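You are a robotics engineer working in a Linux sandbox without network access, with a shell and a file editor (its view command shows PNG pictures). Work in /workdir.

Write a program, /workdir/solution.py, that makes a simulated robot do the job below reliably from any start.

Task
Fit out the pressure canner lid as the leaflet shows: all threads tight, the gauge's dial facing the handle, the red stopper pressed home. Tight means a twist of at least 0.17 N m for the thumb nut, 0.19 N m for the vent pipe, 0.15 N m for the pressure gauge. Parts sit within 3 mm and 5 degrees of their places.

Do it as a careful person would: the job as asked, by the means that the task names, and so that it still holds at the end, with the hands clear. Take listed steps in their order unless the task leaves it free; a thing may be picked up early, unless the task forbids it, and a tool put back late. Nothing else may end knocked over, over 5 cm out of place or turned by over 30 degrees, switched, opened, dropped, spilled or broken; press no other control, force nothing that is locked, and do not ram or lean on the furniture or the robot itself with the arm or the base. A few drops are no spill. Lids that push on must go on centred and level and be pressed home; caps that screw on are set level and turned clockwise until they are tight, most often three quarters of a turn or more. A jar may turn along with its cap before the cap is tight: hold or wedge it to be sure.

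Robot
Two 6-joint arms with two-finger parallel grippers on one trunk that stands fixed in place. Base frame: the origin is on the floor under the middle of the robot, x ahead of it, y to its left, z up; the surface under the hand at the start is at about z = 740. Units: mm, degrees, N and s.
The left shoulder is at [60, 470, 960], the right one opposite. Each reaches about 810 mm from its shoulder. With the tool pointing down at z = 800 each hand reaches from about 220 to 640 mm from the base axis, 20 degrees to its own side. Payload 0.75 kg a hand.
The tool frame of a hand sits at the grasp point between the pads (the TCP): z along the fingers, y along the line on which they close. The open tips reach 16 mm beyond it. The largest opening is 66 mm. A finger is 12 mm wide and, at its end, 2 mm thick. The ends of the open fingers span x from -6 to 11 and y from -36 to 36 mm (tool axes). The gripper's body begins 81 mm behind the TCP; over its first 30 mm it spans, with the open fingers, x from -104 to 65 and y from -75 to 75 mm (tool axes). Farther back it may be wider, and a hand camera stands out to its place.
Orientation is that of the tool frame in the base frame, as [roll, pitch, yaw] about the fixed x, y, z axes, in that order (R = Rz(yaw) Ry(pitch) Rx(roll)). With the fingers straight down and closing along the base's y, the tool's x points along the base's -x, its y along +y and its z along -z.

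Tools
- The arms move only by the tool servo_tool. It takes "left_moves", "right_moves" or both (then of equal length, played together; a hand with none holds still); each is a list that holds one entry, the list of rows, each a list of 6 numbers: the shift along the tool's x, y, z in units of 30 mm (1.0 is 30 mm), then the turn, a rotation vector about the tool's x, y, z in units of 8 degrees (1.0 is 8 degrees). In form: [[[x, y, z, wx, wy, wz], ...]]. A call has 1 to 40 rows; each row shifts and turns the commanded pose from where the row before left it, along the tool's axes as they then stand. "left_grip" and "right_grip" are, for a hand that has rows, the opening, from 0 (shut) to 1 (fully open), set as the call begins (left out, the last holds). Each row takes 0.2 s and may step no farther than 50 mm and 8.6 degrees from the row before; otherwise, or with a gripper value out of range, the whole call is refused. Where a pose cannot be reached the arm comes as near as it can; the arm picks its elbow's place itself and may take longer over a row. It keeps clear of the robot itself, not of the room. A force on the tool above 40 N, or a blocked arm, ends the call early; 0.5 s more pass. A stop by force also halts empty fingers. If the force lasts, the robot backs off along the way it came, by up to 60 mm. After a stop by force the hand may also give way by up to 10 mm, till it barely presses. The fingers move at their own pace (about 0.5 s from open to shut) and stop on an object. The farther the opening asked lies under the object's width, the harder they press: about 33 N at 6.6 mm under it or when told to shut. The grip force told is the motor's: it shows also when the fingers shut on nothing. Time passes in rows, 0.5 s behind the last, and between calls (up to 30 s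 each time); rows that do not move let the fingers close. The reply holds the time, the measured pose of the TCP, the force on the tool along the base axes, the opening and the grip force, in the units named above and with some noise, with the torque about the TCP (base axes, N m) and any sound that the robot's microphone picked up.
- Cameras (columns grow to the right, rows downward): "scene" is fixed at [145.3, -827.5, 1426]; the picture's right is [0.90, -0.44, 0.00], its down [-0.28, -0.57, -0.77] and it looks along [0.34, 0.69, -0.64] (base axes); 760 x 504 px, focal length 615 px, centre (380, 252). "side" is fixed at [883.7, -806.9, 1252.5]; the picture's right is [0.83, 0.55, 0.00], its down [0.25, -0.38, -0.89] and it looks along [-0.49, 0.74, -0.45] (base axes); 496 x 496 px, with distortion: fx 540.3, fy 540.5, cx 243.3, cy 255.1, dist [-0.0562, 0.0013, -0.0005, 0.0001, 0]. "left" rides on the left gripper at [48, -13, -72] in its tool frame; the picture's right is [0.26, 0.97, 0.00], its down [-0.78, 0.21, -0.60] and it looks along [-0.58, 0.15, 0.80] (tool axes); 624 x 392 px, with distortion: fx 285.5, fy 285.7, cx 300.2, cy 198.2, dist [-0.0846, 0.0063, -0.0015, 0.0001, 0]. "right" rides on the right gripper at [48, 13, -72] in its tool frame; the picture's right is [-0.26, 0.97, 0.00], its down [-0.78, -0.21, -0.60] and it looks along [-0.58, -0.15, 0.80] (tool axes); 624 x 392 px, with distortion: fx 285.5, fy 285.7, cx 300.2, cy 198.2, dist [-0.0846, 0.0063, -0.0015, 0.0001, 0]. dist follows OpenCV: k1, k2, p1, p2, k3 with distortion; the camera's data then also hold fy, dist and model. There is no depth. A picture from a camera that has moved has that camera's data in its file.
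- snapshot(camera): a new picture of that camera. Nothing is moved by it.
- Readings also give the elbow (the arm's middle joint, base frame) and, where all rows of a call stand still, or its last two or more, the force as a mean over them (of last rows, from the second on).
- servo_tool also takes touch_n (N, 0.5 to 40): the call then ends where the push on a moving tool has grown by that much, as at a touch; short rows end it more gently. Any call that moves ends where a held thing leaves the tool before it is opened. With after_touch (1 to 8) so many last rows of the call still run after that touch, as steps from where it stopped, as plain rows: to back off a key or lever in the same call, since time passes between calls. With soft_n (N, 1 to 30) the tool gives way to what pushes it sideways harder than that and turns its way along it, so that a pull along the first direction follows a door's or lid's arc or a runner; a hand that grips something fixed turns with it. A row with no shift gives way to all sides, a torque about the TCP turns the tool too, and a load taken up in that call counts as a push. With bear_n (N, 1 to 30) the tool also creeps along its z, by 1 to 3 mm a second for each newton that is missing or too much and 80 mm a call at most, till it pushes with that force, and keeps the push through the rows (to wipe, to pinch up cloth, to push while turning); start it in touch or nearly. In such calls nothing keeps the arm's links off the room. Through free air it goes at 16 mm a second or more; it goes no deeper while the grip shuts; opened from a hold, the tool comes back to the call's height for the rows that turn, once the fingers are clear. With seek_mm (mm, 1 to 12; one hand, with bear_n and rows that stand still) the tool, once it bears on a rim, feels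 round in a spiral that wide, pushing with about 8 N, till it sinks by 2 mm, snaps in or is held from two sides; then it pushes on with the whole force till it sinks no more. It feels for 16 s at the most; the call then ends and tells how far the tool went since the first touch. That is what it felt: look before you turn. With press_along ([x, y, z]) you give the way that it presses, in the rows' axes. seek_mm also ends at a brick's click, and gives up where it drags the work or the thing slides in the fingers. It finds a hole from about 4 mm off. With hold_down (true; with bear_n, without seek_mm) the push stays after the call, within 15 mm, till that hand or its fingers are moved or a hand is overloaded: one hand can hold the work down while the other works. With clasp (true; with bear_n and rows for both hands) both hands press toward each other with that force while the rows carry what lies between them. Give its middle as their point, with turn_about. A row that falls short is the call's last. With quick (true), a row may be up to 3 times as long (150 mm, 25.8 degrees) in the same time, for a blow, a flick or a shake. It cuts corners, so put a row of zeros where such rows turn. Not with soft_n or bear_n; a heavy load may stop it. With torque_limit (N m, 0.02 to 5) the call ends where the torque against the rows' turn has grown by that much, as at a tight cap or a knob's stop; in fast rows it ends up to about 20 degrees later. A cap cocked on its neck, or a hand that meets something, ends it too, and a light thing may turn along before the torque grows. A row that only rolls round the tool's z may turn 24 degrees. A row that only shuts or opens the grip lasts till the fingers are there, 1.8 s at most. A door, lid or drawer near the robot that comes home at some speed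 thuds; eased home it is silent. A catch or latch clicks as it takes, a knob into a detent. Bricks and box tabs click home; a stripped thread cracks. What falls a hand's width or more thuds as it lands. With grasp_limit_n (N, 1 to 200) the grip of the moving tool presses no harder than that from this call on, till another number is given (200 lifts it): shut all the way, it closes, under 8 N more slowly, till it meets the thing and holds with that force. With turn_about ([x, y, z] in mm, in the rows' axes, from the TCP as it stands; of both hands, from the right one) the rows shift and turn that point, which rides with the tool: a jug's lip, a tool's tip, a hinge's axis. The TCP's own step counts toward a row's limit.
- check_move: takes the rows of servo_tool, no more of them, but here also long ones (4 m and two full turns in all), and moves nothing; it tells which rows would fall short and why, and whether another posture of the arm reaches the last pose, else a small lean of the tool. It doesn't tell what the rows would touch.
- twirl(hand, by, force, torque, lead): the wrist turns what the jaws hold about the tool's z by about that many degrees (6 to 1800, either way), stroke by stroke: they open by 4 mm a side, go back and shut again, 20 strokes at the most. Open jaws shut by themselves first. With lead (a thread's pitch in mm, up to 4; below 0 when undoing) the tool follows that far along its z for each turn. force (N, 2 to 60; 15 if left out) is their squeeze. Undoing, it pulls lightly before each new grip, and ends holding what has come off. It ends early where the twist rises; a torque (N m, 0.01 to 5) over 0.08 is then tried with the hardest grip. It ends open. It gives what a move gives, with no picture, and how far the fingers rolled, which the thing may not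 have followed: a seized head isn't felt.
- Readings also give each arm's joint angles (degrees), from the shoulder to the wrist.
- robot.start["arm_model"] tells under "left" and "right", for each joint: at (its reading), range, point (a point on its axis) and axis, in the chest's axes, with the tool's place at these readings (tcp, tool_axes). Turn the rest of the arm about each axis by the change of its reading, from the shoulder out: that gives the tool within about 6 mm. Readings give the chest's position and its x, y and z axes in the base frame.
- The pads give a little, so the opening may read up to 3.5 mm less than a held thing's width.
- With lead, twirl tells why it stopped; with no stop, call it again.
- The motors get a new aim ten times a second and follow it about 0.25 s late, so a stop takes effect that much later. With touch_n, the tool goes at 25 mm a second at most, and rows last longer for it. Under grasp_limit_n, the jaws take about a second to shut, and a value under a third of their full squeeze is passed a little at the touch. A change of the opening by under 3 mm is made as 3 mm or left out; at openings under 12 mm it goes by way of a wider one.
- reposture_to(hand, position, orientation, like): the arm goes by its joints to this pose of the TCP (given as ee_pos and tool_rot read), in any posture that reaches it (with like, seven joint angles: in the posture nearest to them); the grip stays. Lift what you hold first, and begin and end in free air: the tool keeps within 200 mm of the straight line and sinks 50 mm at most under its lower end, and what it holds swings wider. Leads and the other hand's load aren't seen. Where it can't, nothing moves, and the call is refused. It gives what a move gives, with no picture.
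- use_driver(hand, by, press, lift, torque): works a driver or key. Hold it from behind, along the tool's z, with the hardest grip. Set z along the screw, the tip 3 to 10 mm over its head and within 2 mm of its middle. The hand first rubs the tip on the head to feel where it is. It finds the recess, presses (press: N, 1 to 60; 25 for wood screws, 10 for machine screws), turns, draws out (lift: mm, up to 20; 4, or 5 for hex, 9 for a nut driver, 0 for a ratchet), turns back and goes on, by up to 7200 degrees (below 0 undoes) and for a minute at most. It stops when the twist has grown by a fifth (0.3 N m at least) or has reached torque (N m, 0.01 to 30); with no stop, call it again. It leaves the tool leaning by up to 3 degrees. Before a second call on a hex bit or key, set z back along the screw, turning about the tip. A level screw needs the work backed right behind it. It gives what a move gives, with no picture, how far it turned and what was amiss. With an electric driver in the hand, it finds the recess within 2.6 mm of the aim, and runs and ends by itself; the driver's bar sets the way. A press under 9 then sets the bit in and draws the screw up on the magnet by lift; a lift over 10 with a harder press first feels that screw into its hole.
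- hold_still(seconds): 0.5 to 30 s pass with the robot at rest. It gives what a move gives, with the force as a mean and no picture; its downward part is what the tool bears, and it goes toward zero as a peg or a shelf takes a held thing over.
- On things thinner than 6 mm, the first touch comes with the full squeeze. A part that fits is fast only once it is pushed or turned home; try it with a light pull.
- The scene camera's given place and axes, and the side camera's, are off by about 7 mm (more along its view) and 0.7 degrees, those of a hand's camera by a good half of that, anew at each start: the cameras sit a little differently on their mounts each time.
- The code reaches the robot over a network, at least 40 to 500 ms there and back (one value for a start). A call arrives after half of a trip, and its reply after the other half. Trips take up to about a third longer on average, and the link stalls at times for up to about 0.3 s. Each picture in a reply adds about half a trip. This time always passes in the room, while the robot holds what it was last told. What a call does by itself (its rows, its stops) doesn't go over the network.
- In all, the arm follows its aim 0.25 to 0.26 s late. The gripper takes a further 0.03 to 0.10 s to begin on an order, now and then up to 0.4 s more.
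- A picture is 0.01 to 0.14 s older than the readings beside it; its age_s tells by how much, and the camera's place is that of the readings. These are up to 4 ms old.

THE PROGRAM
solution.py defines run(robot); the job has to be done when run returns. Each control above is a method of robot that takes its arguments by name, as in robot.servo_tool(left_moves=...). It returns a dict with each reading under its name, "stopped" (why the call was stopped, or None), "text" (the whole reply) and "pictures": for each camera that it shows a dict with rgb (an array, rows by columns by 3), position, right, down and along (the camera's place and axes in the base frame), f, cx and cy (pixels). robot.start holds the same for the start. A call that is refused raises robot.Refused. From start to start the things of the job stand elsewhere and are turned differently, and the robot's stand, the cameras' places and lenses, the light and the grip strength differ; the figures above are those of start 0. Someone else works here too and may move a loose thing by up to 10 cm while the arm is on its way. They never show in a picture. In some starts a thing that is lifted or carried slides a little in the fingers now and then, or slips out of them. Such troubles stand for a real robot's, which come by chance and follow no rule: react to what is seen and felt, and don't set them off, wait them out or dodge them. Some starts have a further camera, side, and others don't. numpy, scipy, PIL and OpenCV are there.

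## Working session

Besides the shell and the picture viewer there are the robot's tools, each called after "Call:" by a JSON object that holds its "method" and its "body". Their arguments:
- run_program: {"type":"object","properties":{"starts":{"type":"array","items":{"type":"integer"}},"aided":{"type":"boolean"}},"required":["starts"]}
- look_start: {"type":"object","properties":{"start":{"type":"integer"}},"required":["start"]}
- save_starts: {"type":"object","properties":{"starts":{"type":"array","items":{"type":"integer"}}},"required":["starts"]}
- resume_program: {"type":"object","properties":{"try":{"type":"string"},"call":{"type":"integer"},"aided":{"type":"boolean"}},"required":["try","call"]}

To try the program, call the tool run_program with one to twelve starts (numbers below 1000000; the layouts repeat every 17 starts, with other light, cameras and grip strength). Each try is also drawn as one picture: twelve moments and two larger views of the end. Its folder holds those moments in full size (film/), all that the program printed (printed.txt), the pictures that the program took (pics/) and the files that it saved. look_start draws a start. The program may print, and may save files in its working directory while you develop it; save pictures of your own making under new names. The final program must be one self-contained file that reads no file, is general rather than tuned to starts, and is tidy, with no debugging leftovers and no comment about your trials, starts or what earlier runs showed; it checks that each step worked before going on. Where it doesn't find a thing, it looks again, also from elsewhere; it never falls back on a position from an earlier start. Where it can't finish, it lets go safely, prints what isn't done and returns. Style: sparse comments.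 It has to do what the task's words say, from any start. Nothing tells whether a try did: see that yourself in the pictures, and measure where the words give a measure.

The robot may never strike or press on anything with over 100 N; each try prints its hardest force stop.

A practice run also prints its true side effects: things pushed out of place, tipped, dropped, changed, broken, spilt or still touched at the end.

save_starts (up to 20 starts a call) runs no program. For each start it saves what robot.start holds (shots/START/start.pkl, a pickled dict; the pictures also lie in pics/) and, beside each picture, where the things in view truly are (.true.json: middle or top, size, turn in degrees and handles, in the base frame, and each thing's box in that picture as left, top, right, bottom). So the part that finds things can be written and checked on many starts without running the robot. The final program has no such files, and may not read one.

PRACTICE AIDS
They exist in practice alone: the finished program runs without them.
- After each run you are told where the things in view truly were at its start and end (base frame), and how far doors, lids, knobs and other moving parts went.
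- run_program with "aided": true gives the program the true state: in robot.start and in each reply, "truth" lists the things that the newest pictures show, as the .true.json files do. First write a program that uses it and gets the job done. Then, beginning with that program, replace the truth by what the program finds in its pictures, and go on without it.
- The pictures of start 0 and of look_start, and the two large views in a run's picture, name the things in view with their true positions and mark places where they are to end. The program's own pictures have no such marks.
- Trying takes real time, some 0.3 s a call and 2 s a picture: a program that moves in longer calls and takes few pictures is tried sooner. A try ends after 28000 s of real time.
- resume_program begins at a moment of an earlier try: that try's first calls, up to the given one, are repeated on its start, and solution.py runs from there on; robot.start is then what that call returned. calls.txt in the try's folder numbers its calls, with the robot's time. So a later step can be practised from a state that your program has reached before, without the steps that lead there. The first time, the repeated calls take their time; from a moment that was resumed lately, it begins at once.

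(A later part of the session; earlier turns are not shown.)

```bash
cd /workdir && cat src/j_handling.py src/k_fitting.py
```

```text
# ---------------------------------------------------------------- picking up and passing on

def pinched(kind, place, grasp):
    """A part's pose in the hand once the fingers have centred and squared it; `place` is that before."""
    closing = place[:3, :3] @ grasp.tool[:3, 1]
    if kind.round:
        closing = unit(EY - place[1, 2] * place[:3, 2])
    middle = apply(place, grasp.middle)
    return shifted(turned(place, np.degrees(cross(closing * np.sign(closing[1]), EY)), middle), -middle[1] * EY)


def respun(kind, place, like):
    """A part's pose, with the spin that a symmetric part leaves open set as in another pose."""
    turn = heading(place[:3, :3].T @ like[:3, 0])
    return place @ spun(turn if kind.round else 180.0 * (abs(turn) > 90))


def along_sight(place, view, point, height):
    """A pose, shifted along the line of sight until one of its points is at this height."""
    point = apply(place, point)
    return shifted(place, (point - view.eye) * (height - point[2]) / (point - view.eye)[2])


class Handling(Bench):
    """Gets a part into a hand that can bring it to its goal."""

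    def fetch(self, part, goals, threaded):
        kind = part.kind
        for _ in range(6):
            if not part.arm:
                self.pick(part, goals, threaded)
            arm, given, relief = part.arm, inverse(part.in_hand), self.relief()
            direct, lean = pose_costs(arm, goals @ given, part.hand, relief).min(), angle_between(given[:3, 2], -EZ)
            if threaded and (lean > 12 or norm(apply(given, 11 * EZ)[:2]) > 7):
                direct = np.inf
            note('direct', arm.hand, direct, lean)
            if direct < SET_DOWN + 1:
                return
            delivery = delivery_costs(self.arms, kind, goals, threaded, relief)
            taker = min(self.arms, key=lambda a: delivery[a].min())
            stood = SET_DOWN + delivery[taker].min() if kind is NUT and lean < 52 else np.inf
            costs, poses = passing_costs(kind, given, part.hand)
            costs += passed_on(kind, delivery, 1)[self.other(arm)]
            worthwhile = [k for k in np.argsort(costs)[:8] if costs[k] < min(direct, stood)]
            if not any(self.hand_over(part, grasps(kind)[k], poses[k]) for k in worthwhile):
                if direct <= min(stood, 30):
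                    return
                self.put_down(part, taker)
        raise Trouble('the %s cannot be brought into a fitting grasp' % kind.name)

    def pick(self, part, goals, threaded):
        kind, views = part.kind, self.locate(part)
        relief = self.relief(part)
        options = {arm: pick_options(arm, part, relief) for arm in self.arms}
        onward = passed_on(kind, delivery_costs(self.arms, kind, goals, threaded, relief), 2)
        costs = np.array([options[arm][0] + onward[arm] for arm in self.arms])
        which, k = np.unravel_index(costs.argmin(), costs.shape)
        arm, cost = self.arms[which], costs.min()
        if not np.isfinite(cost):
            raise Trouble('no grasp gets the %s to its place' % kind.name)
        grasp, grip = grasps(kind)[k], inverse(part.place) @ options[arm][1][k]
        note('pick', kind.name, arm.hand, cost, grasp.middle, 'lean', angle_between((part.place @ grip)[:3, 2], -EZ), angle_between(grip[:3, 2], -EZ))
        self.travel(arm, part.place @ grip @ back(30), grasp.hand.opening + 6)
        view = self.look(arm)
        place, score = search(kind.shape, [part.place], [view], 4, 0, 1)
        place = along_sight(place, view, kind.middle, part.middle[2])
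        if score < 0.6 * kind.sure:
            raise Trouble('the %s is no longer where it was' % kind.name)
        place = fit(kind.shape, shifted(part.place, apply(place - part.place, kind.middle)), [view], (2, 2, 0.1, 0.3, 0.3, 2), REACHES[2:])[0]
        note('last look', score, apply(place - part.place, kind.middle), turn_between(place, part.place))
        part.place = respun(kind, place, part.place) if kind.round else place
        keep(view, kind.shape, part.place)
        self.take(arm, part, grasp, part.place @ grip)
        up = list(arm.line(shifted(arm.tool, 25 * EZ), 7))
        arm.follow(up + arm.sweep(arm.lifted(up[-1], arm.tool[2, 3] + 45), 12, up[-1]), rest=1)
        self.check_hold(part, self.look(arm))

    def close_on(self, arm, grasp, tool, name):
        """Goes round a thing with open fingers, and shuts them. Returns the tool's pose before that."""
        arm.move(tool @ back(12), 8, grasp.hand.opening)
        arm.settle(tool @ back(12), 12 * EZ, 1.5, 3, 2)
        arm.move(tool, 4, free=False)
        arm.settle(tool, 12 * EZ, 1.3, 1.5, 2)
        if norm(apply(arm.tool - tool, 12 * EZ)) > 6:
            raise Trouble('the fingers do not get round the %s' % name)
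        before = arm.tool
        arm.grip(0)
        note('shut', apply(inverse(tool) @ before, 12 * EZ) - 12 * EZ, arm.opening, grasp.hand.width)
        if not -5 < arm.opening - grasp.hand.width < 3:
            arm.grip(grasp.hand.opening)
            arm.move(tool @ back(35), 8)
            raise Trouble('the fingers did not close on the %s' % name)
        return before

    def take(self, arm, part, grasp, tool):
        tool = self.close_on(arm, grasp, tool, part.kind.name)
        part.arm, part.hand, part.in_hand = arm, grasp.hand, pinched(part.kind, inverse(tool) @ part.place, grasp)

    def release(self, part, distance=40):
        arm = part.arm
        arm.grip(part.hand.opening)
        part.arm, part.place = None, arm.tool @ part.in_hand
        arm.move(arm.tool @ back(distance), 8, free=False)

    def hand_over(self, part, grasp, taken):
        """Passes a part to the other hand, which sees for itself where the part is."""
        giver, taker, kind = part.arm, self.other(part.arm), part.kind
        place = meeting(part, taker, taken, (part.hand, grasp.hand), self.scene.lid, self.relief())
        if place is None:
            return False
        note('hand over', kind.name, giver.hand, place[:3, 3], grasp.middle, angle_between(taken[:3, 2], -EZ), angle_between(taken[:3, 2], inverse(part.in_hand)[:3, 2]))
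        self.travel(giver, place @ inverse(part.in_hand))
        self.check_hold(part, self.look(giver))
        shape = kind.shape + moved(fingers(giver.opening), inverse(part.in_hand))
        self.travel(taker, part.place @ taken @ back(90), grasp.hand.opening + 6, together=True)
        # A first view with the wrist turned aside gives the depth.
        asides = part.place @ taken @ back(90) @ spun(np.array([90.0, -90, 60, -60, 30, -30, 0]))
        free = np.isfinite(taker.model.strain(asides)) & (part.hand.gap_to(grasp.hand, inverse(giver.tool) @ asides) > 20)
        free &= (self.relief().room(asides, grasp.hand.points) > 12) & (np.abs(taker.chain.solve(asides)[:, 5] - taker.q[5]) < 120)
        taker.move(asides[free.argmax() if free.any() else -1], 20, rest=1)
        views = [self.look(taker)]
        taker.move(part.place @ taken @ back(90), 20)
        taker.anchor()
        for distance, reach in ((55, 13), (28, 3)):
            taker.move(part.place @ taken @ back(distance), 12, rest=1)
            views.append(self.look(taker))
            place, score = search(shape, [part.place], views, reach, reach, 1.5)
            note('sees', score, apply(place - part.place, kind.middle), turn_between(place, part.place), free)
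            keep(views[-1], shape, place)
            if score < 0.4:
                raise Trouble('the %s is not seen in the other hand' % kind.name)
            part.place = respun(kind, place, part.place)
        opening = part.hand.opening
        self.take(taker, part, grasp, part.place @ taken)
        giver.grip(opening)
        giver.move(giver.tool @ back(80), 10)
        self.park(giver)
        self.check_hold(part, self.look(taker))
        return True

    def put_down(self, part, taker):
        """Lays a held part, upright if that can be, on a flat spot where the taker can get it from above."""
        arm, kind, scene, relief = part.arm, part.kind, self.scene, self.relief()
        heights, size = relief.tight[::CELL, ::CELL], np.ptp(kind.points, axis=0).max() / 2
        high, low = (pick(heights, footprint=disc((size + more) / CELL))
                     for pick, more in ((ndimage.maximum_filter, 22), (ndimage.minimum_filter, 8)))
        flat = (ndimage.binary_erosion(scene.table, iterations=15) & (high - low < 1.5) & (high < TABLE_Z + 45))[::3, ::3]
        spots = level(heights)[::3, ::3][flat]
        given, places = inverse(part.in_hand), []
        for rest in kind.rests:
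            attitudes = pose(rotation=rot(rest * EY)) @ kind.spins
            attitude = attitudes[(attitudes @ given)[:, 2, 2].argmin()] @ pose(-kind.middle)
            places.append(spun(np.arange(0.0, 360, 30)) @ shifted(attitude, -apply(attitude, kind.points)[:, 2].min() * EZ))
        places = pose(spots)[:, None] @ np.vstack(places)
        above = pose(spots + 20 * EZ)[:, None] @ spun(np.arange(0.0, 360, 60)) @ pose(rotation=pointing_down(0))
        cost = (reach_costs(arm, places @ given) + reach_costs(taker, above).min(1)[:, None].clip(max=20)
                + 4 * (places[..., 2, 2] < 0.9) + np.linalg.norm(spots - scene.lid[:3, 3], axis=1)[:, None] / 200)
        places = places.reshape(-1, 4, 4)[np.argsort(cost, None)[:200]]
        cost = np.sort(cost, None)[:200] + relief.cost(shifted(places, 3 * EZ) @ given, part.hand.points)
        if not np.isfinite(cost.min(initial=np.inf)):
            raise Trouble('there is no room to put the %s down' % kind.name)
        place = places[cost.argmin()]
        note('put down', kind.name, cost.min(), place[:3, 3], tilt(place))
        self.travel(arm, shifted(place, 25 * EZ) @ given)
        self.check_hold(part, self.look(arm))
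        arm.move(shifted(place, 6 * EZ) @ inverse(part.in_hand), 6)
        arm.move(shifted(place, -2 * EZ) @ inverse(part.in_hand), 2.5, free=False)
        self.release(part)


# ---------------------------------------------------------------- fitting parts to the lid

class Site:
    """Where a part goes. The heights are those of its foot: as it meets the lid, as far as it slides, and when it is home."""

    def __init__(self, name, kind, at, entry, slid, home, twist=0.0):
        self.name, self.kind, self.twist = name, kind, twist
        self.entry, self.slid, self.home = entry, slid, home
        self.spot = np.array([at[0], at[1], 0.0])

    def at(self, height):
        return pose(self.spot + height * EZ)


PIPE_TOP = 47.0 + PIPE.height
SITES = [Site('handle', HANDLE, (0, 0), STUDS[0][2], LID_TOP, LID_TOP),
         Site('first thumb nut', NUT, STUDS[0], STUDS[0][2], 76.0, 70.3, 0.17),
         Site('second thumb nut', NUT, STUDS[1], STUDS[1][2], 76.0, 70.3, 0.17),
         Site('washer of the vent', WASHER, VENT_PORT, VENT_PORT[2], 45.0, BOSS_TOP),
         Site('washer of the gauge', WASHER, GAUGE_PORT, GAUGE_PORT[2], 45.0, BOSS_TOP),
         Site('vent pipe', PIPE, VENT_PORT, VENT_PORT[2], 51.5, 47.0, 0.19),
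         Site('gauge', GAUGE, GAUGE_PORT, GAUGE_PORT[2], 51.5, 47.0, 0.15),
         Site('stopper', STOPPER, SAFETY_PORT, SAFETY_PORT[2], 42.0, 38.0),
         Site('regulator', REGULATOR, VENT_PORT, PIPE_TOP, 66.0, 66.0),
         Site('first weight ring', RING, VENT_PORT, 112.0, 72.0, 71.0),
         Site('second weight ring', RING, VENT_PORT, 112.0, 82.0, 81.0)]
STROKE = 150.0


def screwing_grasp(kind):
    """A nut is taken high up, clear of the post under it."""
    return max((g for g in grasps(kind) if g.screws), key=lambda g: g.cost if kind is NUT else -g.cost)


class Fitting(Handling):
    """Puts a held part on its site."""

    def goals(self, site):
        return self.scene.lid @ site.at(site.slid) @ site.kind.spins

    def height(self, arm, in_hand):
        """That of a part's foot on the lid."""
        return (arm.tool @ in_hand)[2, 3] - self.scene.lid[2, 3]

    def insert(self, part, site):
        """Slides a part on as far as it goes by itself."""
        arm, scene, goals = part.arm, self.scene, self.goals(site)
        cost = pose_costs(arm, goals @ inverse(part.in_hand), part.hand, self.relief())
        above = shifted(goals, (site.entry - site.slid + 25) * EZ) @ inverse(part.in_hand)
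        cost += arm.model.strain(above)
        if site.twist:
            cost += np.abs(arm.chain.solve(above)[:, 5] - 0.75 * STROKE * arm.side) / 100
        spin = part.kind.spins[cost.argmin()]

        def tool(height, aside=0 * EZ):
            return shifted(scene.lid @ site.at(height) @ spin @ inverse(part.in_hand), aside)

        self.travel(arm, tool(site.entry + 28))
        inside = max(site.slid, site.entry - 6)
        for attempt in range(9):
            if attempt % 3 == 0:
                arm.move(tool(site.entry + 22), 8, rest=1)
                view = self.look(arm)
                self.check_hold(part, view)
                hide(view, part.kind.shape, part.place)
                if not self.sight_lid([view], site.spot + site.entry * EZ):
                    self.find_lid(arms=[arm])
                    raise Trouble('the lid is no longer where it was')
                keep(view, scene.lid_shape(), scene.lid)
            aside = 1.2 * bearing(heading(arm.tool[:3, 0]) + 137.5 * attempt) * (attempt % 3 > 0)
            foot = part.in_hand[:3, 3]
            arm.move(tool(site.entry + 5, aside), 5)
            arm.settle(tool(site.entry + 3.5, aside), foot, 0.6, 2.0)
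            trace = [apply(arm.tool - tool(site.entry), foot)]
            for height in np.linspace(site.entry + 1, inside - 3, 4):
                arm.move(tool(height, aside), 2, free=False)
                trace.append(apply(arm.tool - tool(site.entry), foot))
            note('insert', site.name, attempt, *trace, arm.force)
            if self.height(arm, part.in_hand) < (site.entry + inside) / 2:
                break
        else:
            arm.move(tool(site.entry + 25), 8)
            raise Trouble('the %s does not go on' % site.name)
        for height in np.arange(site.slid - 2.5, inside - 4, 8)[::-1]:
            arm.move(tool(height), 3, free=False)
            note('  down', height, apply(arm.tool - tool(0), foot), arm.force)
        return spin

    def leave(self, part, site):
        """Lets go of a part that is on its site."""
        arm = part.arm
        arm.grip(part.hand.opening)
        on_lid = inverse(self.scene.lid) @ arm.tool @ part.in_hand
        part.arm, part.on_lid = None, site.at(max(on_lid[2, 3], site.home)) @ spun(heading(on_lid[:3, 0]))
        self.scene.place_lid(self.scene.lid)
        arm.move(arm.tool @ back(40), 8, free=False)

    def turn(self, arm, site, in_hand):
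        """One stroke of the wrist. Tells whether the thread came tight."""
        trace, free = [], []
        while arm.side * arm.aim[5] > -STROKE:
            twist = arm.torque[2]
            near = self.height(arm, in_hand) < site.home + 2.5
            arm.roll(min(3 if twist > 0.16 else 15 if near else 45, STROKE + arm.side * arm.aim[5] + 0.01), 10)
            trace.append('%d:%.2f' % (-arm.side * arm.q[5], arm.torque[2]) + sounds(arm.reply))
            if arm.torque[2] > 0.33:
                break
        note('stroke', self.height(arm, in_hand), arm.opening, *trace)
        return arm.torque[2] > 0.33

    def regrip(self, arm, part, site, near=True):
        """Takes a part that is on its thread from straight above, with the wrist wound back."""
        scene, kind = self.scene, part.kind
        grasp = screwing_grasp(kind)
        grip = grasp.tool @ pose((PAD - 0.5) * EX)
        spins = spun(np.arange(0.0, 360, 5 if kind.round else 180))
        rolls = arm.side * arm.chain.solve(part.place @ spins @ grip)[:, 5]
        spin = spins[np.where(rolls < STROKE + 5, rolls, -999).argmax()]
        clear = 0 if kind.round else kind.height - grasp.middle[2] + 14
        above = part.place @ spin @ grip @ back(clear + 8)
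        if near:
            above = arm.model.motor_angles(above)
            arm.follow([np.r_[above[:5], arm.q[5]]], free=False)
            arm.roll(arm.side * (arm.aim[5] - above[5]))
            arm.anchor()
        else:
            self.travel(arm, above @ back(30), grasp.hand.opening + 6)
        view = self.look(arm)
        if not self.sight_lid([view], part.on_lid[:3, 3]):
            raise Trouble('the lid is no longer where it was')
        place, share, _ = fit(kind.shape, part.place, [view], (0.3, 0.3, 2, 0.3, 0.3, 0.01 if kind.round else 8))
        note('regrip', share, inverse(scene.lid)[:3] @ place[:, 3] - site.spot, heading((inverse(scene.lid) @ place)[:3, 0]))
        keep(view, kind.shape, place)
        part.on_lid = site.at(np.clip(place[2, 3] - scene.lid[2, 3], site.home, site.slid)) @ spun(heading(place[:3, 0]) - heading(scene.lid[:3, 0]))
        part.place = scene.lid @ part.on_lid
        tool = part.place @ spin @ grip
        arm.move(tool, 5, grasp.hand.opening)
        arm.settle(tool, 12 * EZ, 1.0, 1.5, 3)
        in_hand = inverse(arm.tool) @ part.place
        if not -5 < arm.grip(0) - grasp.hand.width < 3:
            raise Trouble('the fingers did not close on the %s' % site.name)
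        return in_hand, grasp.hand, clear

    def screw(self, part, site):
        arm, scene = part.arm, self.scene
        if arm:
            in_hand, hand, clear = part.in_hand, part.hand, 0 if part.kind.round else 38
            part.arm, part.on_lid = None, site.at(site.slid)
        else:
            self.find_lid(part.on_lid[:3, 3])
            tools = self.goals(site) @ screwing_grasp(part.kind).tool
            arm = min(self.arms, key=lambda a: reach_costs(a, tools).min())
            in_hand, hand, clear = self.regrip(arm, part, site, near=False)
        for stroke in range(16):
            tight = self.turn(arm, site, in_hand)
            arm.relax()
            arm.grip(hand.opening + 6)
            on_lid = inverse(scene.lid) @ arm.tool @ in_hand
            part.on_lid = site.at(on_lid[2, 3]) @ spun(heading(on_lid[:3, 0]))
            scene.place_lid(scene.lid)
            if tight:
                arm.move(arm.tool @ back(45), 8, free=False)
                return
            if clear:
                arm.move(arm.tool @ back(clear), 8, free=False)
            in_hand, hand, clear = self.regrip(arm, part, site)
        raise Trouble('the %s does not come tight' % site.name)

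    def press(self, part, site):
        """Pushes a part home with the shut fingertips."""
        scene, relief = self.scene, self.relief(part)
        top, hand = site.spot + (part.on_lid[2, 3] + part.kind.height) * EZ, Hand(0)
        turns = np.array([pointing_down(facing, lean) for facing in range(0, 360, 15) for lean in (0, -12, 12, -24, 24)])
        tips = pose(top, turns) @ pose([-2.3, 0, -15.7])
        costs = np.array([pose_costs(arm, scene.lid @ tips, hand, relief) for arm in self.arms])
        if not np.isfinite(costs.min()):
            raise Trouble('no hand can press the %s' % site.name)
        which, k = np.unravel_index(costs.argmin(), costs.shape)
        arm, tip = self.arms[which], tips[k]
        self.travel(arm, shifted(scene.lid @ tip, 30 * EZ), 0.0)
        if not self.sight_lid([self.look(arm)], top):
            raise Trouble('the lid is no longer where it was')
        tool = scene.lid @ tip
        arm.move(shifted(tool, 5 * EZ), 6)
        arm.settle(shifted(tool, 4 * EZ), 15 * EZ, 0.8, 2)
        arm.move(shifted(tool, -1 * EZ), 2, free=False)
        for force in (4, 8, 12, 16, 20, 23, 26, 29, 32):
            q = arm.model.motor_angles(shifted(tool, (arm.tool[2, 3] - tool[2, 3]) * EZ))
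            arm.send([q + arm.friction.lead(q, np.sign(arm.bend(q, -EZ))) + arm.bend(q, -force * EZ)] * 2)
            note('press', force, apply(arm.tool - tool, 15.7 * EZ), arm.force)
            if norm(arm.force) > 33:
                break
        arm.send([arm.aim + share * (arm.resting() - arm.aim) for share in (0.3, 0.6, 1)])
        arm.move(shifted(arm.tool, 40 * EZ), 8, free=False)
```

```bash
cd /workdir && cat src/l_staging.py src/m_job.py dev/e14.py dev/rec.py dev/mk.sh dev/ed.py dev/n.sh
```

```text
# ---------------------------------------------------------------- sliding the lid within reach

LID_DRAG, LID_TWIST = 4.0, 0.38
PRYING = 4.2  # degrees that the handle twists in the fingers for each mm that it pries them open


def near_enough(lid, goal, distance, angle):
    return norm((lid - goal)[:2, 3]) < distance and turn_between(lid, goal) < angle


def lid_way(start, goal):
    """Poses in small steps; the lid is turned at that end of its way which is nearer to the robot."""
    shift, turn = (goal - start)[:3, 3] * [1, 1, 0], wrap(heading(goal[:3, 0]) - heading(start[:3, 0]))
    slides = [(shift / count, 0) for count in [int(np.ceil(norm(shift) / 14))] for _ in range(count) if norm(shift) > 8]
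    turns = [(0 * EZ, turn / count) for count in [int(np.ceil(abs(turn) / 10))] for _ in range(count) if abs(turn) > 4]
    way = [start]
    for step, angle in slides + turns if shift[0] < 0 else turns + slides:
        way.append(shifted(way[-1], step) @ spun(angle))
    return np.array(way)


class Staging(Fitting):
    """Drags the lid by its handle where a site is out of an arm's reach."""

    def stations(self, home):
        """The lid's pose, then those that it can be slid to without touching anything or tipping off the table."""
        scene = self.scene
        heights = raised(scene.ground, scene.loose_shape())[::CELL, ::CELL]
        under = np.linalg.norm(GRID - scene.lid[:2, 3], axis=2) < LID_RADIUS
        room = CELL * ndimage.distance_transform_edt(under | (heights < heights.min() + 3))
        inland = CELL * ndimage.distance_transform_edt(np.maximum.accumulate(scene.table, 0))
        spots = []
        for shift in itertools.product(range(0, -121, -30), range(-40, 41, 20), [0]):
            line = np.linspace(scene.lid[:2, 3], home[:2, 3] + shift[:2], 12)
            cells = tuple(np.rint((line - CORNER) / CELL).astype(int).T)
            if room[cells].min() > min(LID_RADIUS + 10, room[cells][0] - 2) and inland[cells][-1] > 100:
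                spots.append(shifted(home, np.array(shift)))
        return np.array([scene.lid] + [spot @ spun(turn) for spot in spots for turn in np.arange(0.0, 360, 30)])

    def site_costs(self, site, part, lids):
        """What it costs to fit a part, for each pose of the lid."""
        kind, relief = site.kind, self.relief(part)
        fetch = passed_on(kind, {arm: pick_options(arm, part, relief)[0] for arm in self.arms}, 2)
        goals = (lids @ site.at(site.slid))[:, None] @ kind.spins[::2 if kind.round else 1]
        costs = [np.full(len(lids), 60.0)]
        for arm, cost in fetch.items():
            leans = {}
            for k in np.argsort(cost)[:np.isfinite(cost).sum()]:
                grasp = grasps(kind)[k]
                if grasp.screws or not site.twist:
                    leans.setdefault(grasp.lean, (grasp.tool, cost[k]))
            costs += [cost + reach_costs(arm, goals @ tool).min(1) for lean, (tool, cost) in leans.items() if lean < 58]
        return np.min(costs, 0)

    def stage(self, work, home):
        """Moves the lid if that pays for the work that is left: pairs of site and part."""
        lids = self.stations(home)
        ahead = np.array([0 if near_enough(lid, home, 35, 20) else LID_MOVE for lid in lids])
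        for site, part in reversed([pair for pair in work if pair[1].place is not None]):
            ahead = np.minimum(ahead, ahead.min() + LID_MOVE) + self.site_costs(site, part, lids)
        moves = np.array([LID_MOVE + norm((lid - lids[0])[:3, 3]) / 100 + turn_between(lid, lids[0]) / 120 for lid in lids])
        best = (ahead + moves * (np.arange(len(lids)) > 0)).argmin()
        note('stage', len(lids), ahead[0], ahead[best], (lids[best] - home)[:2, 3], heading((inverse(home) @ lids[best])[:3, 0]))
        if best:
            self.move_lid(lids[best], 12, 7)

    def move_lid(self, goal, distance, angle):
        for _ in range(6):
            self.find_lid()
            if near_enough(self.scene.lid, goal, distance, angle):
                return
            self.drag(lid_way(self.scene.lid, goal))

    def drag(self, way):
        """Takes the handle, and draws the lid as far along a way as one grasp allows."""
        scene = self.scene
        handle = next(part for part in scene.parts if part.kind is HANDLE)
        relief = self.relief(handle)
        bare, choices = Relief(scene.ground), []
        for arm, grasp, spin in itertools.product(self.arms, grasps(HANDLE), HANDLE.spins):
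            grip = handle.on_lid @ spin @ grasp.tool
            if not any(grasp.middle[:2]) and grip[2, 2] < -0.6 and not self.held(arm):
                costs = pose_costs(arm, way @ grip, grasp.hand, bare)
                count = int(np.argmax(np.r_[costs, np.inf] > 7))
                if count > 1:
                    cost = costs[:count].mean() + relief.cost(way[0] @ grip, grasp.hand.points) + grasp.cost
                    choices.append((cost + 3 * (count < len(way)) - 4 * count / len(way), arm, grasp, grip, count))
        cost, arm, grasp, grip, count = min(choices, key=lambda choice: choice[0], default=[np.inf] * 5)
        if not np.isfinite(cost):
            raise Trouble('the lid cannot be slid')
        note('drag', arm.hand, cost, count, len(way), angle_between(grip[:3, 2], -EZ))
        self.travel(arm, scene.lid @ grip @ back(35), grasp.hand.opening + 6)
        if not self.sight_lid([self.look(arm)], grip[:3, 3]):
            raise Trouble('the lid is no longer where it was')
        self.close_on(arm, grasp, scene.lid @ grip, 'handle')
        grip, lag, shut, twist = inverse(scene.lid) @ arm.tool, np.zeros(6), arm.opening, 0.0
        for start, goal in zip(way, way[1:count]):
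            shift, turn = (goal - start)[:3, 3], np.sign(round(heading((inverse(start) @ goal)[:3, 0])))
            path = arm.line(goal @ spun(twist) @ grip, 8)
            arm.follow(path, free=False, extra=arm.bend(path[-1], LID_DRAG * unit(shift), LID_TWIST * turn) + lag)
            lag = np.clip(lag + 0.4 * (path[-1] - arm.q), -3, 3)
            twist = (turn or np.sign(twist)) * max(arm.opening - shut, 0) * PRYING
            scene.place_lid(upright(arm.tool @ inverse(grip)) @ spun(-twist))
            scene.lid[2, 3] = way[0, 2, 3]
            note('  dragged', (scene.lid - goal)[:3, 3], heading((inverse(goal) @ scene.lid)[:3, 0]), tilt(arm.tool @ inverse(grip)), arm.opening)
        arm.relax()
        arm.grip(grasp.hand.opening + 6)
        scene.place_lid(scene.lid)
        arm.move(arm.tool @ back(45), 8, free=False)


# ---------------------------------------------------------------- the job

class Job(Staging):
    """Works through the leaflet's steps."""

    def __init__(self, robot):
        super().__init__(robot)
        self.home, self.fitted, self.done = None, {}, []

    def survey(self):
        for arm in self.arms:
            arm.anchor()
        views = self.look_round()
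        self.calibrate(views)
        self.scene.read(views)
        self.home = self.scene.lid

    def work_left(self):
        """The open sites in their order, each with a part. Of two like steps, the easier comes first."""
        sites = [site for site in SITES if site not in self.done]
        begun = [(site, self.fitted[site]) for site in sites if site in self.fitted and self.fitted[site].on_lid is not None]
        parts = [part for part in self.scene.parts if part.on_lid is None]
        pairs = [(site, part) for site in sites[:1 + (sites[0].kind in (NUT, WASHER))] for part in parts
                 if part.kind is site.kind is sites[0].kind]

        def cost(pair):
            site, part = pair
            if part.place is None:
                return np.inf
            return self.site_costs(site, part, self.scene.lid[None])[0] - 100 * bool(part.arm)

        work = begun or [min(pairs, key=cost) if len(pairs) > 1 else pairs[0]]
        for site in sites:
            if site is not work[0][0]:
                work.append((site, next(p for p in parts if p.kind is site.kind and p not in dict(work).values())))
        return work

    def step(self):
        work = self.work_left()
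        site, part = work[0]
        self.fitted[site] = part
        note('STEP', site.name)
        if part.on_lid is None:
            if self.done and not part.arm:
                self.stage(work, self.home)
            self.fetch(part, self.goals(site), site.twist > 0)
            stash(self, 'held ' + site.name)
            self.insert(part, site)
        if site.twist:
            self.screw(part, site)
        else:
            self.leave(part, site)
        if site.kind is STOPPER:
            self.press(part, site)
        self.verify(part, site)
        self.done.append(site)
        stash(self, 'done ' + site.name)

    def verify(self, part, site):
        """Looks whether a part sits on its site."""
        on_lid, part.on_lid = part.on_lid, None
        part.place = self.scene.lid @ on_lid
        views = self.find_lid(apply(on_lid, part.kind.middle))
        place, score = search(part.kind.shape, [self.scene.lid @ on_lid], views, 2, 6, 3)
        seen = inverse(self.scene.lid) @ place
        for view in views:
            keep(view, part.kind.shape, place)
        note('VERIFY', site.name, score, seen[:3, 3] - site.spot, tilt(seen), heading(seen[:3, 0]), 'felt', on_lid[2, 3])
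        part.on_lid = site.at(seen[2, 3]) @ spun(heading(seen[:3, 0]))
        self.scene.place_lid(self.scene.lid)

    def recover(self):
        """Frees both hands after trouble, and keeps hold of a loose part."""
        lost = []
        for arm in sorted(self.arms, key=lambda a: bool(self.held(a))):
            part = self.held(arm)
            arm.send([arm.aim])
            if part and abs(arm.opening - part.hand.width) > 6:
                lost.append((part, arm.tool[:3, 3]))
                part.arm = part.place = part = None
            if not arm.parked:
                arm.relax()
                if not part:
                    arm.grip(arm.opening + 16)
                away = 25 * EZ if part else -25 * arm.tool[:3, 2]
                arm.follow(arm.line(shifted(arm.tool, away), 8), free=False)
                arm.follow(arm.sweep(arm.lifted(arm.q, arm.tool[2, 3] + 30), 12), free=False)
            if not arm.aim_known:
                arm.anchor()
        for part, point in lost:
            self.look_near(part, point)
def experiment(r):
    b=Job(r); b.survey(); stash(b,'read'); bad=0
    while len(b.done)<len(SITES) and bad<4:
        try: b.step()
        except Trouble as e:
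            note('TROUBLE',e); print(len(b.done),e); bad+=1; b.recover()
    print('done',len(b.done))
    if not near_enough(b.scene.lid,b.home,35,20): b.move_lid(b.home,20,12)
    for a in b.arms: b.park(a)


import pickle, time, traceback
class Rec:
    def __init__(s, robot):
        s.r=robot; s.start=robot.start; s.Refused=robot.Refused; s.log=[]; s.n=0; s.notes=[]; s.clock=0; s.lines=[]; s.kept=[]
    def __getattr__(s, name):
        def f(**k):
            s.n+=1
            r=getattr(s.r,name)(**k)
            d={a:b for a,b in r.items() if a not in('pictures',)}
            d['pictures']={c:{a:b for a,b in p.items() if a!='rgb'} for c,p in r.get('pictures',{}).items()}
            s.log.append((name,k,d)); s.lastreply=r; s.clock=r.get('clock',s.clock)
            if r.get('stopped') or sounds(r): note('!!',r.get('stopped'),sounds(r))
            return r
        return f
    def save(s):
        pickle.dump(dict(log=s.log,notes=s.notes,kept=s.kept,start={a:b for a,b in s.start.items() if a!='pictures'}),open('log.pkl','wb'))
        open('notes.txt','w').write('\n'.join(s.lines)+'\n')
REC=None
def fmt(x):
    if isinstance(x,(float,np.floating)): return '%.2f'%x
    if isinstance(x,np.ndarray): return '['+' '.join('%.1f'%v for v in x.ravel())+']'
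    return str(x)
def note(*a):
    t=' '.join(map(fmt,a))
    if REC is None: print(t)
    else: REC.lines.append('#%d %.0fs %s'%(REC.n,REC.clock,t))
def keep(view,shape,place):
    if REC is not None: REC.kept.append((REC.n,view.project(apply(place,outline(shape,apply(inverse(place),view.eye))[0])).astype(np.float32),place,view.camera))
def sounds(reply):
    return ''.join(l for l in reply['text'].split('\n') if 'sound' in l.lower() or 'heard' in l.lower())
def stash(b,tag):
    """state for resuming"""
    robots=[a.robot for a in b.arms]; replies=[a.reply for a in b.arms]
    st=dict(arms=[dict(values=a.model.values,off=a.model.camera_offset,grey=a.model.grey,band=a.friction.band.copy(),aim=a.aim.copy(),parked=a.parked) for a in b.arms],
            lid=b.scene.lid,parts=[(p.place,p.on_lid,p.arm and p.arm.hand,p.in_hand,p.hand and p.hand.width) for p in b.scene.parts],home=getattr(b,'home',None))
    if not any(n[1]=='ground' for n in REC.notes): REC.notes.append((REC.n,'ground',b.scene.ground.astype(np.float16),b.scene.table,b.scene.floor.astype(np.float16)))
    REC.notes.append((REC.n,'state',tag,st)); note('== state',tag)
np.set_printoptions(precision=2,suppress=True,linewidth=220)
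def run(robot):
    global REC
    r=REC=Rec(robot); t=time.time()
    try: experiment(r)
    except Exception: note(traceback.format_exc()); print(traceback.format_exc()[-700:])
    finally: r.save(); print('calls',r.n,'clock %.0f real %.0f cpu %.0f'%(r.clock,time.time()-t,time.process_time()))
#!/bin/bash
cd /workdir; cat src/*.py dev/rec.py "$@" > solution.py; python3 -c "import ast;ast.parse(open('solution.py').read())"
import re
def sub(f,a,b):
    f='/workdir/src/'+[x for x in __import__('os').listdir('/workdir/src') if x.startswith(f)][0]
    s=open(f).read(); assert s.count(a)==1,(f,s.count(a),a); open(f,'w').write(s.replace(a,b))
def between(f,a,b,new):
    """replaces from a up to (not including) b; b None = to the end"""
    f='/workdir/src/'+[x for x in __import__('os').listdir('/workdir/src') if x.startswith(f)][0]
    s=open(f).read(); assert s.count(a)==1,(f,s.count(a),a); i=s.index(a); j=len(s) if b is None else s.index(b,i+1); open(f,'w').write(s[:i]+new+s[j:])
#!/bin/bash
# n.sh run_start pattern [width]
f=/workdir/runs/${1/_/_start}/notes.txt
grep -E "${2:-.}" $f | grep -vE ' travel | == state' | sed -E 's/ [0-9]+s / /; s/(stroke [0-9.]+ [0-9.]+ [^ ]+ ).*(( [^ ]+){5})$/\1..\2/' | cut -c1-${3:-200}
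```

```bash
cd /workdir && ls runs | tail -20; dev/n.sh 022_1 . 170 | sed -n 1,220p
```

```text
015_start14
015_start15
015_start16
015_start7
016_start7
017_start7
018_start1
018_start13
018_start15
018_start7
019_start13
020_start13
021_start1
021_start13
021_start15
021_start7
022_start1
022_start13
022_start15
022_start7
#80 calibrated 270 0.28 0.83
#80 find lid 0.68
#80 found handle 1.13 [534.7 217.2 765.9] 5.45
#80 found gauge 1.05 [496.3 -373.7 764.7] 90.00
#80 found weight ring 1.52 [429.3 -333.6 758.2] 0.00
#80 found weight ring 1.45 [326.9 -341.8 757.4] 0.00
#80 found regulator 1.32 [416.6 -448.4 775.8] 0.00
#80 found thumb nut 1.57 [369.1 300.9 753.6] 37.46
#80 found thumb nut 1.23 [285.9 189.5 757.4] 0.00
#80 found washer 1.70 [377.5 213.4 761.8] 0.00
#80 found washer 1.58 [377.8 153.3 761.0] 0.00
#80 found stopper 1.47 [283.3 97.9 759.2] 0.00
#80 found vent pipe 1.19 [280.0 267.7 760.4] 105.00
#80 STEP handle
#86 locate handle 1.03 0.74 [0.5 1.0 -0.4] 5.45 4.91 1.98
#86 pick handle left 1.89 (0, 0, 27.5) lean 25.25 30.00
#89 last look 1.35 [0.3 -1.2 0.0] 0.16
#95 shut [-0.0 0.8 -0.7] 21.10 21
#97 hold handle 1.57 [-3.3 0.9 20.1] [0.4 0.9 -0.2] [0.1 -0.0 -0.4] 21.10
#97 direct left 1.19 29.98
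#101 hold handle 1.40 [-3.7 0.9 24.3] [-0.4 0.0 4.2] [-0.2 1.3 0.3] 21.10
#101 lid 0.72 [-0.3 0.2 -1.5] 0.05
#110 insert handle 0 [-0.2 0.2 2.9] [0.5 -0.3 3.1] [0.5 -0.1 -1.2] [-0.5 0.3 -5.3] [0.0 -0.4 -6.2] [0.8 -1.3 3.5]
#111   down 65.80 [-0.4 0.0 66.1] [-3.1 4.3 2.3]
#112   down 57.80 [-0.1 -0.6 59.3] [-1.7 1.1 3.0]
#113   down 49.80 [-0.2 -0.1 50.7] [-3.4 3.3 3.4]
#114   down 41.80 [-0.0 -0.6 44.1] [1.5 -1.6 3.4]
#115   down 33.80 [-0.2 -0.2 37.0] [-1.8 3.0 6.5]
#125 lid 0.61 [-0.0 0.1 2.1] 0.04
#125 VERIFY handle 1.14 [0.5 -0.2 36.7] 0.71 179.52 felt 36.30
#125 STEP second thumb nut
#125 stage 97 41.77 41.77 [-0.3 0.3] 0.09
#133 locate thumb nut 1.08 1.09 [-0.6 1.0 -0.5] 0.00 0.75 0.00
#133 pick thumb nut left 5.91 (0, 0, 8) lean 0.75 0.00
#136 last look 1.16 [0.1 0.5 -0.0] 0.04
#139 shut [-0.7 -0.1 -0.5] 23.90 24.40
#141 hold thumb nut 1.21 [1.7 0.7 15.1] [-0.5 0.7 1.1] [1.0 1.6 -0.0] 23.90
#141 direct left inf 1.84
#141 put down thumb nut 0.86 [285.0 36.0 742.2] 0.00
#144 hold thumb nut 1.24 [1.8 1.0 14.6] [0.1 0.3 -0.5] [0.3 -0.9 0.0] 23.70
#154 locate thumb nut 1.45 1.46 [-0.5 -0.9 -1.9] 0.11 2.36 0.00
#154 pick thumb nut right 0.91 (0, 0, 8) lean 2.36 0.00
#159 last look 1.46 [1.4 -1.2 0.0] 0.01
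#165 shut [-0.4 0.4 -0.1] 23.70 24.40
#167 hold thumb nut 1.25 [2.9 -0.0 11.4] [1.0 -0.0 -2.2] [0.0 3.3 -0.0] 23.70
#167 direct right 0.01 3.13
#171 hold thumb nut 1.18 [3.4 -0.0 10.7] [0.5 0.0 -0.7] [-0.1 0.4 -0.0] 23.70
#171 lid 0.76 [0.8 -0.2 -0.5] 0.13
#180 insert second thumb nut 0 [-0.6 -0.2 2.8] [0.4 -0.1 1.9] [0.2 -0.1 -1.2] [0.3 0.1 -2.7] [0.4 0.2 -3.0] [2.1 1.5 13.5]
#186 stroke 72.90 23.70 -62:0.06 -16:0.11 28:0.03 73:0.00 117:0.13 149:0.09
#192 lid 0.67 [-0.2 0.3 -0.2] 0.05
#192 regrip 0.68 [-0.1 -0.1 74.8] -45.99
#201 stroke 73.87 23.40 -108:0.11 .. -17:0.00 27:0.03 72:0.03 117:0.00 149:-0.01
#207 lid 0.71 [-0.4 -0.3 0.2] 0.11
#207 regrip 0.76 [-0.1 -0.0 73.9] 11.59
#217 stroke 72.83 23.40 -105:0.10 .. 29:0.07 74:-0.01 119:0.11 134:0.09 149:0.13
#223 lid 0.68 [-0.1 -0.1 -0.0] 0.09
#223 regrip 0.67 [-0.1 0.1 73.0] 71.77
#244 stroke 72.17 23.40 -105:0.02 .. 89:-0.03 104:0.01 119:-0.01 134:0.00 149:-0.02
#250 lid 0.69 [0.4 0.2 0.2] 0.11
#250 regrip 0.64 [-0.0 0.1 72.4] 132.35
#273 stroke 71.33 23.40 -136:-0.01 .. 103:0.02 118:-0.05 133:-0.03 148:0.05 149:0.07
#279 lid 0.70 [-0.3 -0.1 -0.2] 0.07
#279 regrip 0.61 [-0.0 0.0 71.5] -167.77
#305 stroke 70.86 23.40 -136:0.06 .. 103:0.06 118:0.06 133:0.06 148:0.05 149:0.08
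#311 lid 0.71 [-0.1 -0.1 -0.1] 0.06
#311 regrip 0.66 [-0.0 0.0 70.8] -107.90
#334 stroke 69.19 23.10 -136:-0.01 .. 104:-0.02 119:-0.04 133:0.15 149:0.01 149:0.13
#340 lid 0.72 [-0.1 -0.3 0.1] 0.16
#340 regrip 0.72 [-0.0 0.0 69.4] -47.62
#351 stroke 69.60 23.40 -135:0.00 .. -75:0.06 -60:-0.01 -46:0.12 -32:0.27 -29:0.38
#360 lid 0.65 [0.1 -0.3 -0.3] 0.04
#360 VERIFY second thumb nut 1.54 [-0.2 0.2 69.1] 0.80 -167.69 felt 69.60
#360 STEP first thumb nut
#360 stage 97 36.09 36.09 [-0.2 -0.4] -0.14
#368 locate thumb nut 0.21 0.45 [4.3 0.8 3.4] 37.46 38.04 37.78
#380 found thumb nut 1.54 [361.9 377.5 747.9] 0.00
#386 locate thumb nut 1.26 1.28 [-0.2 0.7 -1.1] 0.00 0.93 0.00
#386 pick thumb nut left 6.30 (0, 0, 8) lean 0.93 0.00
#389 last look 1.45 [0.2 -0.1 -0.0] 0.01
#392 shut [0.3 -0.6 0.0] 23.40 24.40
#394 hold thumb nut 1.29 [1.3 0.8 14.4] [0.1 0.8 0.9] [1.2 0.5 0.0] 23.40
#394 direct left inf 1.26
#394 put down thumb nut 0.87 [285.0 36.0 742.2] 0.00
#397 hold thumb nut 1.09 [2.9 0.7 11.6] [1.7 -0.1 -2.7] [-0.4 -10.8 -0.0] 23.40
#407 locate thumb nut 1.58 1.58 [0.7 0.4 -1.1] 0.06 0.29 0.00
#407 pick thumb nut right 0.95 (0, 0, 8) lean 0.29 0.00
#412 last look 1.48 [1.2 -0.8 0.0] 0.02
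#415 shut [0.5 0.8 -1.0] 23.90 24.40
#417 hold thumb nut 1.23 [2.1 -0.0 11.5] [1.1 -0.0 -3.0] [-0.0 1.5 0.0] 23.90
#417 direct right 0.03 1.37
#421 hold thumb nut 1.18 [2.2 -0.1 11.3] [0.0 -0.0 -0.2] [0.2 0.2 0.0] 23.90
#421 lid 0.72 [0.1 -0.2 1.1] 0.05
#427 insert first thumb nut 0 [-0.2 -0.1 3.1] [-0.1 -0.9 -1.0] [-0.1 -0.9 -1.3] [0.7 0.1 -3.3] [-0.5 0.4 -6.4] [1.3 0.7 7.5]
#435 stroke 72.58 23.90 -65:0.03 .. 69:0.03 114:0.06 129:0.06 144:0.03 149:0.05
#441 lid 0.73 [0.0 0.3 -0.4] 0.18
#441 regrip 0.70 [-0.1 0.0 74.7] -35.34
#450 stroke 73.25 23.90 -105:0.05 .. -15:0.07 29:0.04 74:0.07 119:-0.01 149:0.05
#456 lid 0.75 [-0.4 -0.0 -0.1] 0.10
#456 regrip 0.76 [-0.0 -0.0 73.6] 25.23
#471 stroke 72.35 23.90 -106:0.04 .. 104:0.06 119:0.06 134:0.04 149:0.07 149:0.02
#477 lid 0.73 [0.0 0.3 0.0] 0.01
#477 regrip 0.72 [-0.0 -0.0 72.9] 85.02
#500 stroke 71.38 23.70 -135:0.00 .. 104:0.06 119:0.03 134:0.06 149:0.04 149:0.07
#506 lid 0.73 [0.6 -0.1 0.0] 0.14
#506 regrip 0.75 [-0.1 -0.0 72.4] 145.20
#529 stroke 70.15 23.70 -135:0.06 .. 104:0.06 119:0.04 134:0.00 149:0.00 149:0.06
#535 lid 0.73 [-0.2 -0.0 -0.1] 0.08
#535 regrip 0.71 [-0.1 0.0 71.5] -154.62
#558 stroke 69.98 23.40 -135:0.03 .. 104:0.05 119:0.03 134:0.08 149:0.04 149:0.10
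#564 lid 0.73 [0.2 -0.0 0.1] 0.01
#564 regrip 0.69 [-0.1 -0.0 70.7] -94.43
#587 stroke 69.07 23.40 -135:0.00 .. 104:0.01 119:0.01 134:0.01 149:0.05 149:-0.02
#593 lid 0.73 [-0.0 0.0 0.2] 0.05
#593 regrip 0.66 [-0.0 0.0 69.7] -34.26
#603 stroke 68.79 23.40 -135:0.04 .. -90:0.01 -75:0.00 -61:0.03 -46:0.10 -32:0.36
#612 lid 0.67 [-0.3 -0.4 0.3] 0.04
#612 VERIFY first thumb nut 1.55 [-0.4 -0.2 69.4] 1.16 -152.95 felt 68.19
#612 STEP washer of the vent
#612 stage 97 29.67 29.67 [-0.2 -0.5] -0.14
#620 locate washer 1.65 1.66 [-0.3 0.7 -0.8] 0.00 0.22 0.00
#620 pick washer left 1.54 (0, 0, 3) lean 14.78 15.00
#623 last look 1.80 [0.7 -1.1 0.0] 0.02
#626 shut [-0.2 -0.0 0.0] 23.10 25
#628 hold washer 1.77 [1.7 0.6 14.7] [0.2 0.6 0.3] [0.3 -1.5 0.1] 23.10
#628 direct left 0.32 16.35
#632 hold washer 1.68 [1.6 0.8 14.5] [-0.1 0.3 -0.2] [0.2 2.5 0.0] 23.10
#632 lid 0.55 [-1.8 -0.1 -1.3] 0.21
#640 insert washer of the vent 0 [-0.0 -0.0 3.3] [1.6 -2.2 3.7] [0.9 0.5 -2.5] [1.0 -0.2 -4.3] [1.2 -0.4 -8.6] [-2.3 5.5 4.4]
#641   down 42.50 [1.1 0.3 43.1] [-0.3 1.9 3.4]
#651 lid 0.68 [1.9 0.4 0.6] 0.25
#651 VERIFY washer of the vent 1.48 [-0.3 -0.2 42.6] 0.54 -104.61 felt 43.00
#651 STEP washer of the gauge
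#651 stage 97 29.17 29.17 [-0.1 -0.3] -0.18
#659 locate washer 1.69 1.68 [-0.5 0.6 -1.6] 0.00 0.39 0.00
#659 pick washer left 9.17 (0, 0, 3) lean 44.73 45.00
#659 TIGHT WAY left 1060 -7.20 [345.4 213.8 791.0] [59.9 24.2 133.2 -90.4 37.2 -35.4]
#662 last look 1.82 [0.6 -0.3 -0.0] 0.02
#665 shut [0.1 0.5 0.8] 23.90 25
#667 hold washer 1.69 [0.0 0.5 14.1] [-0.7 0.5 0.8] [0.2 1.8 0.1] 23.90
#667 direct left 3.37 43.15
#672 hold washer 1.72 [0.2 0.7 14.4] [0.2 0.2 0.3] [0.1 -1.8 0.0] 23.10
#672 lid 0.75 [-0.6 0.0 -1.1] 0.14
#681 insert washer of the gauge 0 [-0.4 1.2 1.7] [1.0 -0.7 1.8] [0.8 -0.6 -1.5] [0.7 -1.2 -4.2] [0.7 -0.8 -7.8] [2.2 -2.0 3.3]
#682   down 42.50 [1.0 -0.9 45.4] [-11.9 10.4 6.6]
#692 lid 0.66 [0.4 0.1 1.5] 0.10
#692 VERIFY washer of the gauge 1.48 [0.8 -0.5 42.6] 0.36 -74.54 felt 44.32
#692 STEP vent pipe
#692 stage 97 24.54 24.54 [-0.4 -0.5] 0.06
#700 locate vent pipe 1.23 1.24 [1.3 2.2 -1.1] 105.00 105.34 105.00
#700 pick vent pipe left 8.21 (0, 0, 7.5) lean 14.66 120.00
#703 last look 1.31 [1.0 -0.7 -0.0] 1.41
#708 shut [-0.9 0.3 -0.5] 23.40 24.60
#710 hold vent pipe 1.24 [14.7 0.5 19.2] [-0.1 0.5 1.1] [-0.5 -0.2 0.5] 23.40
#710 direct left inf 120.08
#710 hand over vent pipe left [405.4 -25.9 879.3] (0, 0, 7.5) 0.00 120.08
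#713 hold vent pipe 1.01 [14.5 0.7 19.5] [-0.2 0.2 0.3] [0.1 0.1 -0.1] 23.40
#721 sees 0.97 [2.2 1.1 2.5] 1.43 [0.0 1.0 0.0 1.0 1.0 1.0 1.0]
#723 sees 0.94 [-0.1 -0.4 0.2] 0.71 [0.0 1.0 0.0 1.0 1.0 1.0 1.0]
#726 shut [0.2 0.4 -0.9] 23.40 24.60
#731 hold vent pipe 1.15 [0.9 -0.0 -3.5] [-0.3 -0.0 -0.7] [0.1 0.1 0.0] 23.40
#731 direct right 0.00 0.22
#736 hold vent pipe 1.24 [0.1 -0.2 -2.4] [-0.8 -0.1 1.2] [-0.1 0.2 0.0] 23.40
#736 lid 0.74 [-0.0 0.1 -0.5] 0.20
#742 insert vent pipe 0 [0.1 0.0 3.6] [-0.2 0.2 1.2] [-0.1 0.0 -1.7] [-0.8 0.8 -3.4] [-0.9 0.9 -4.4] [-1.6 -2.2 8.1]
#748 stroke 49.76 23.40 -60:0.03 -15:-0.01 29:0.08 74:0.06 119:0.01 149:0.02
#754 lid 0.65 [-0.4 0.3 0.0] 0.40
#754 regrip 0.72 [-0.0 0.1 51.1] 0.30
#767 stroke 49.11 23.40 -106:0.03 .. 103:0.07 118:0.08 134:0.02 148:0.10 149:0.05
#773 lid 0.67 [0.1 -0.1 0.3] 0.05
#773 regrip 0.70 [-0.0 0.1 49.6] 60.16
#795 stroke 48.55 23.40 -105:0.03 .. 104:0.05 119:0.05 134:0.00 149:0.03 150:0.02
#801 lid 0.69 [-0.4 -0.8 -0.2] 0.14
#801 regrip 0.69 [-0.0 0.1 48.7] 119.53
#824 stroke 46.87 23.10 -135:0.03 .. 104:0.10 119:0.04 134:0.07 149:0.01 149:0.08
#830 lid 0.69 [-0.1 -0.6 0.1] 0.21
#830 regrip 0.66 [-0.0 0.1 47.2] -179.80
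#852 stroke 45.74 23.10 -136:-0.06 .. 88:0.12 103:0.04 118:0.05 132:0.20 134:0.37
#861 lid 0.65 [0.3 -0.3 0.2] 0.35
#861 VERIFY vent pipe 0.82 [0.1 0.1 46.1] 0.15 -105.58 felt 45.42
#861 STEP gauge
#861 stage 97 16.59 16.59 [-0.9 -1.5] 0.32
#867 locate gauge 1.16 1.19 [-0.1 0.4 0.4] 90.00 90.84 90.01
#867 pick gauge right 14.47 (0, 0, 7) lean 0.02 90.00
#870 last look 1.13 [-0.2 0.2 -0.1] 1.11
#874 shut [0.8 0.9 -0.2] 22.40 22.20
#876 hold gauge 1.31 [31.0 -0.7 10.7] [0.3 -0.7 -0.1] [-0.1 -0.8 -1.1] 22.40
#876 direct right inf 90.93
#876 hand over gauge right [415.8 -36.0 920.2] (0, 0, 46) 120.00 149.07
#879 hold gauge 1.36 [31.0 -0.7 10.7] [0.1 0.1 -0.1] [0.0 0.0 -0.1] 22.40
#887 sees 0.59 [-1.6 1.3 -1.6] 1.39 [1.0 1.0 1.0 1.0 1.0 1.0 1.0]
#889 sees 0.59 [-0.1 0.2 -1.2] 1.05 [1.0 1.0 1.0 1.0 1.0 1.0 1.0]
#892 shut [0.3 -0.5 -0.8] 55.10 56
#897 hold gauge 1.21 [-6.0 -0.1 7.2] [0.6 -0.1 0.4] [0.5 -1.7 -0.5] 55.10
#897 direct left inf 121.68
#897 hand over gauge left [405.9 -12.9 842.2] (0, 0, 50) 0.00 121.68
#900 hold gauge 1.18 [-6.4 0.3 7.5] [-0.4 0.4 0.3] [-0.5 -1.0 0.4] 55.10
#908 sees 1.01 [0.3 -0.8 5.0] 3.02 [0.0 1.0 0.0 1.0 1.0 1.0 1.0]
#910 sees 0.98 [-0.1 0.0 0.1] 0.20 [0.0 1.0 0.0 1.0 1.0 1.0 1.0]
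#913 shut [0.1 0.5 -0.7] 21.30 22
#918 hold gauge 1.04 [2.3 0.0 23.9] [0.9 0.0 -0.3] [0.2 -0.9 0.2] 21.30
#918 direct right 0.13 1.06
#923 hold gauge 0.99 [-2.7 0.1 24.2] [-5.0 0.1 0.3] [0.0 -26.0 0.1] 21.30
#923 lid 0.71 [0.1 0.1 -0.4] 0.05
#923 TROUBLE a pose is beyond the reach of the right arm
#928 STEP gauge
#928 direct right inf 27.06
#928 hand over gauge right [393.5 -10.6 899.3] (0, 0, 46) 150.00 140.40
#931 hold gauge 0.81 [-2.7 0.0 24.4] [0.0 -0.1 0.2] [-0.0 -0.1 -0.1] 21.30
#939 sees 0.51 [-1.0 1.9 1.1] 1.04 [1.0 1.0 1.0 1.0 1.0 1.0 1.0]
#941 sees 0.52 [-0.2 -0.8 -0.5] 0.49 [1.0 1.0 1.0 1.0 1.0 1.0 1.0]
#945 shut [-0.1 1.3 -0.9] 54.60 56
#950 hold gauge 0.34 [5.9 0.3 4.3] [-0.2 0.3 0.7] [-0.1 -1.0 -0.2] 54.60
#950 direct left inf 150.03
#950 hand over gauge left [401.3 -9.4 880.6] (0, 0, 50) 0.00 150.03
#953 hold gauge 0.52 [7.0 -0.4 6.2] [0.9 -0.4 2.6] [1.3 6.5 -1.5] 54.60
#961 sees 0.70 [2.0 -1.4 10.4] 1.21 [0.0 1.0 0.0 1.0 1.0 1.0 1.0]
#963 sees 0.64 [0.3 2.1 -0.2] 0.79 [0.0 1.0 0.0 1.0 1.0 1.0 1.0]
#966 shut [-0.1 0.1 -0.3] 22.40 22
#971 hold gauge 1.09 [5.4 0.4 24.6] [3.8 0.4 0.8] [-1.5 25.6 -1.2] 22.40
```

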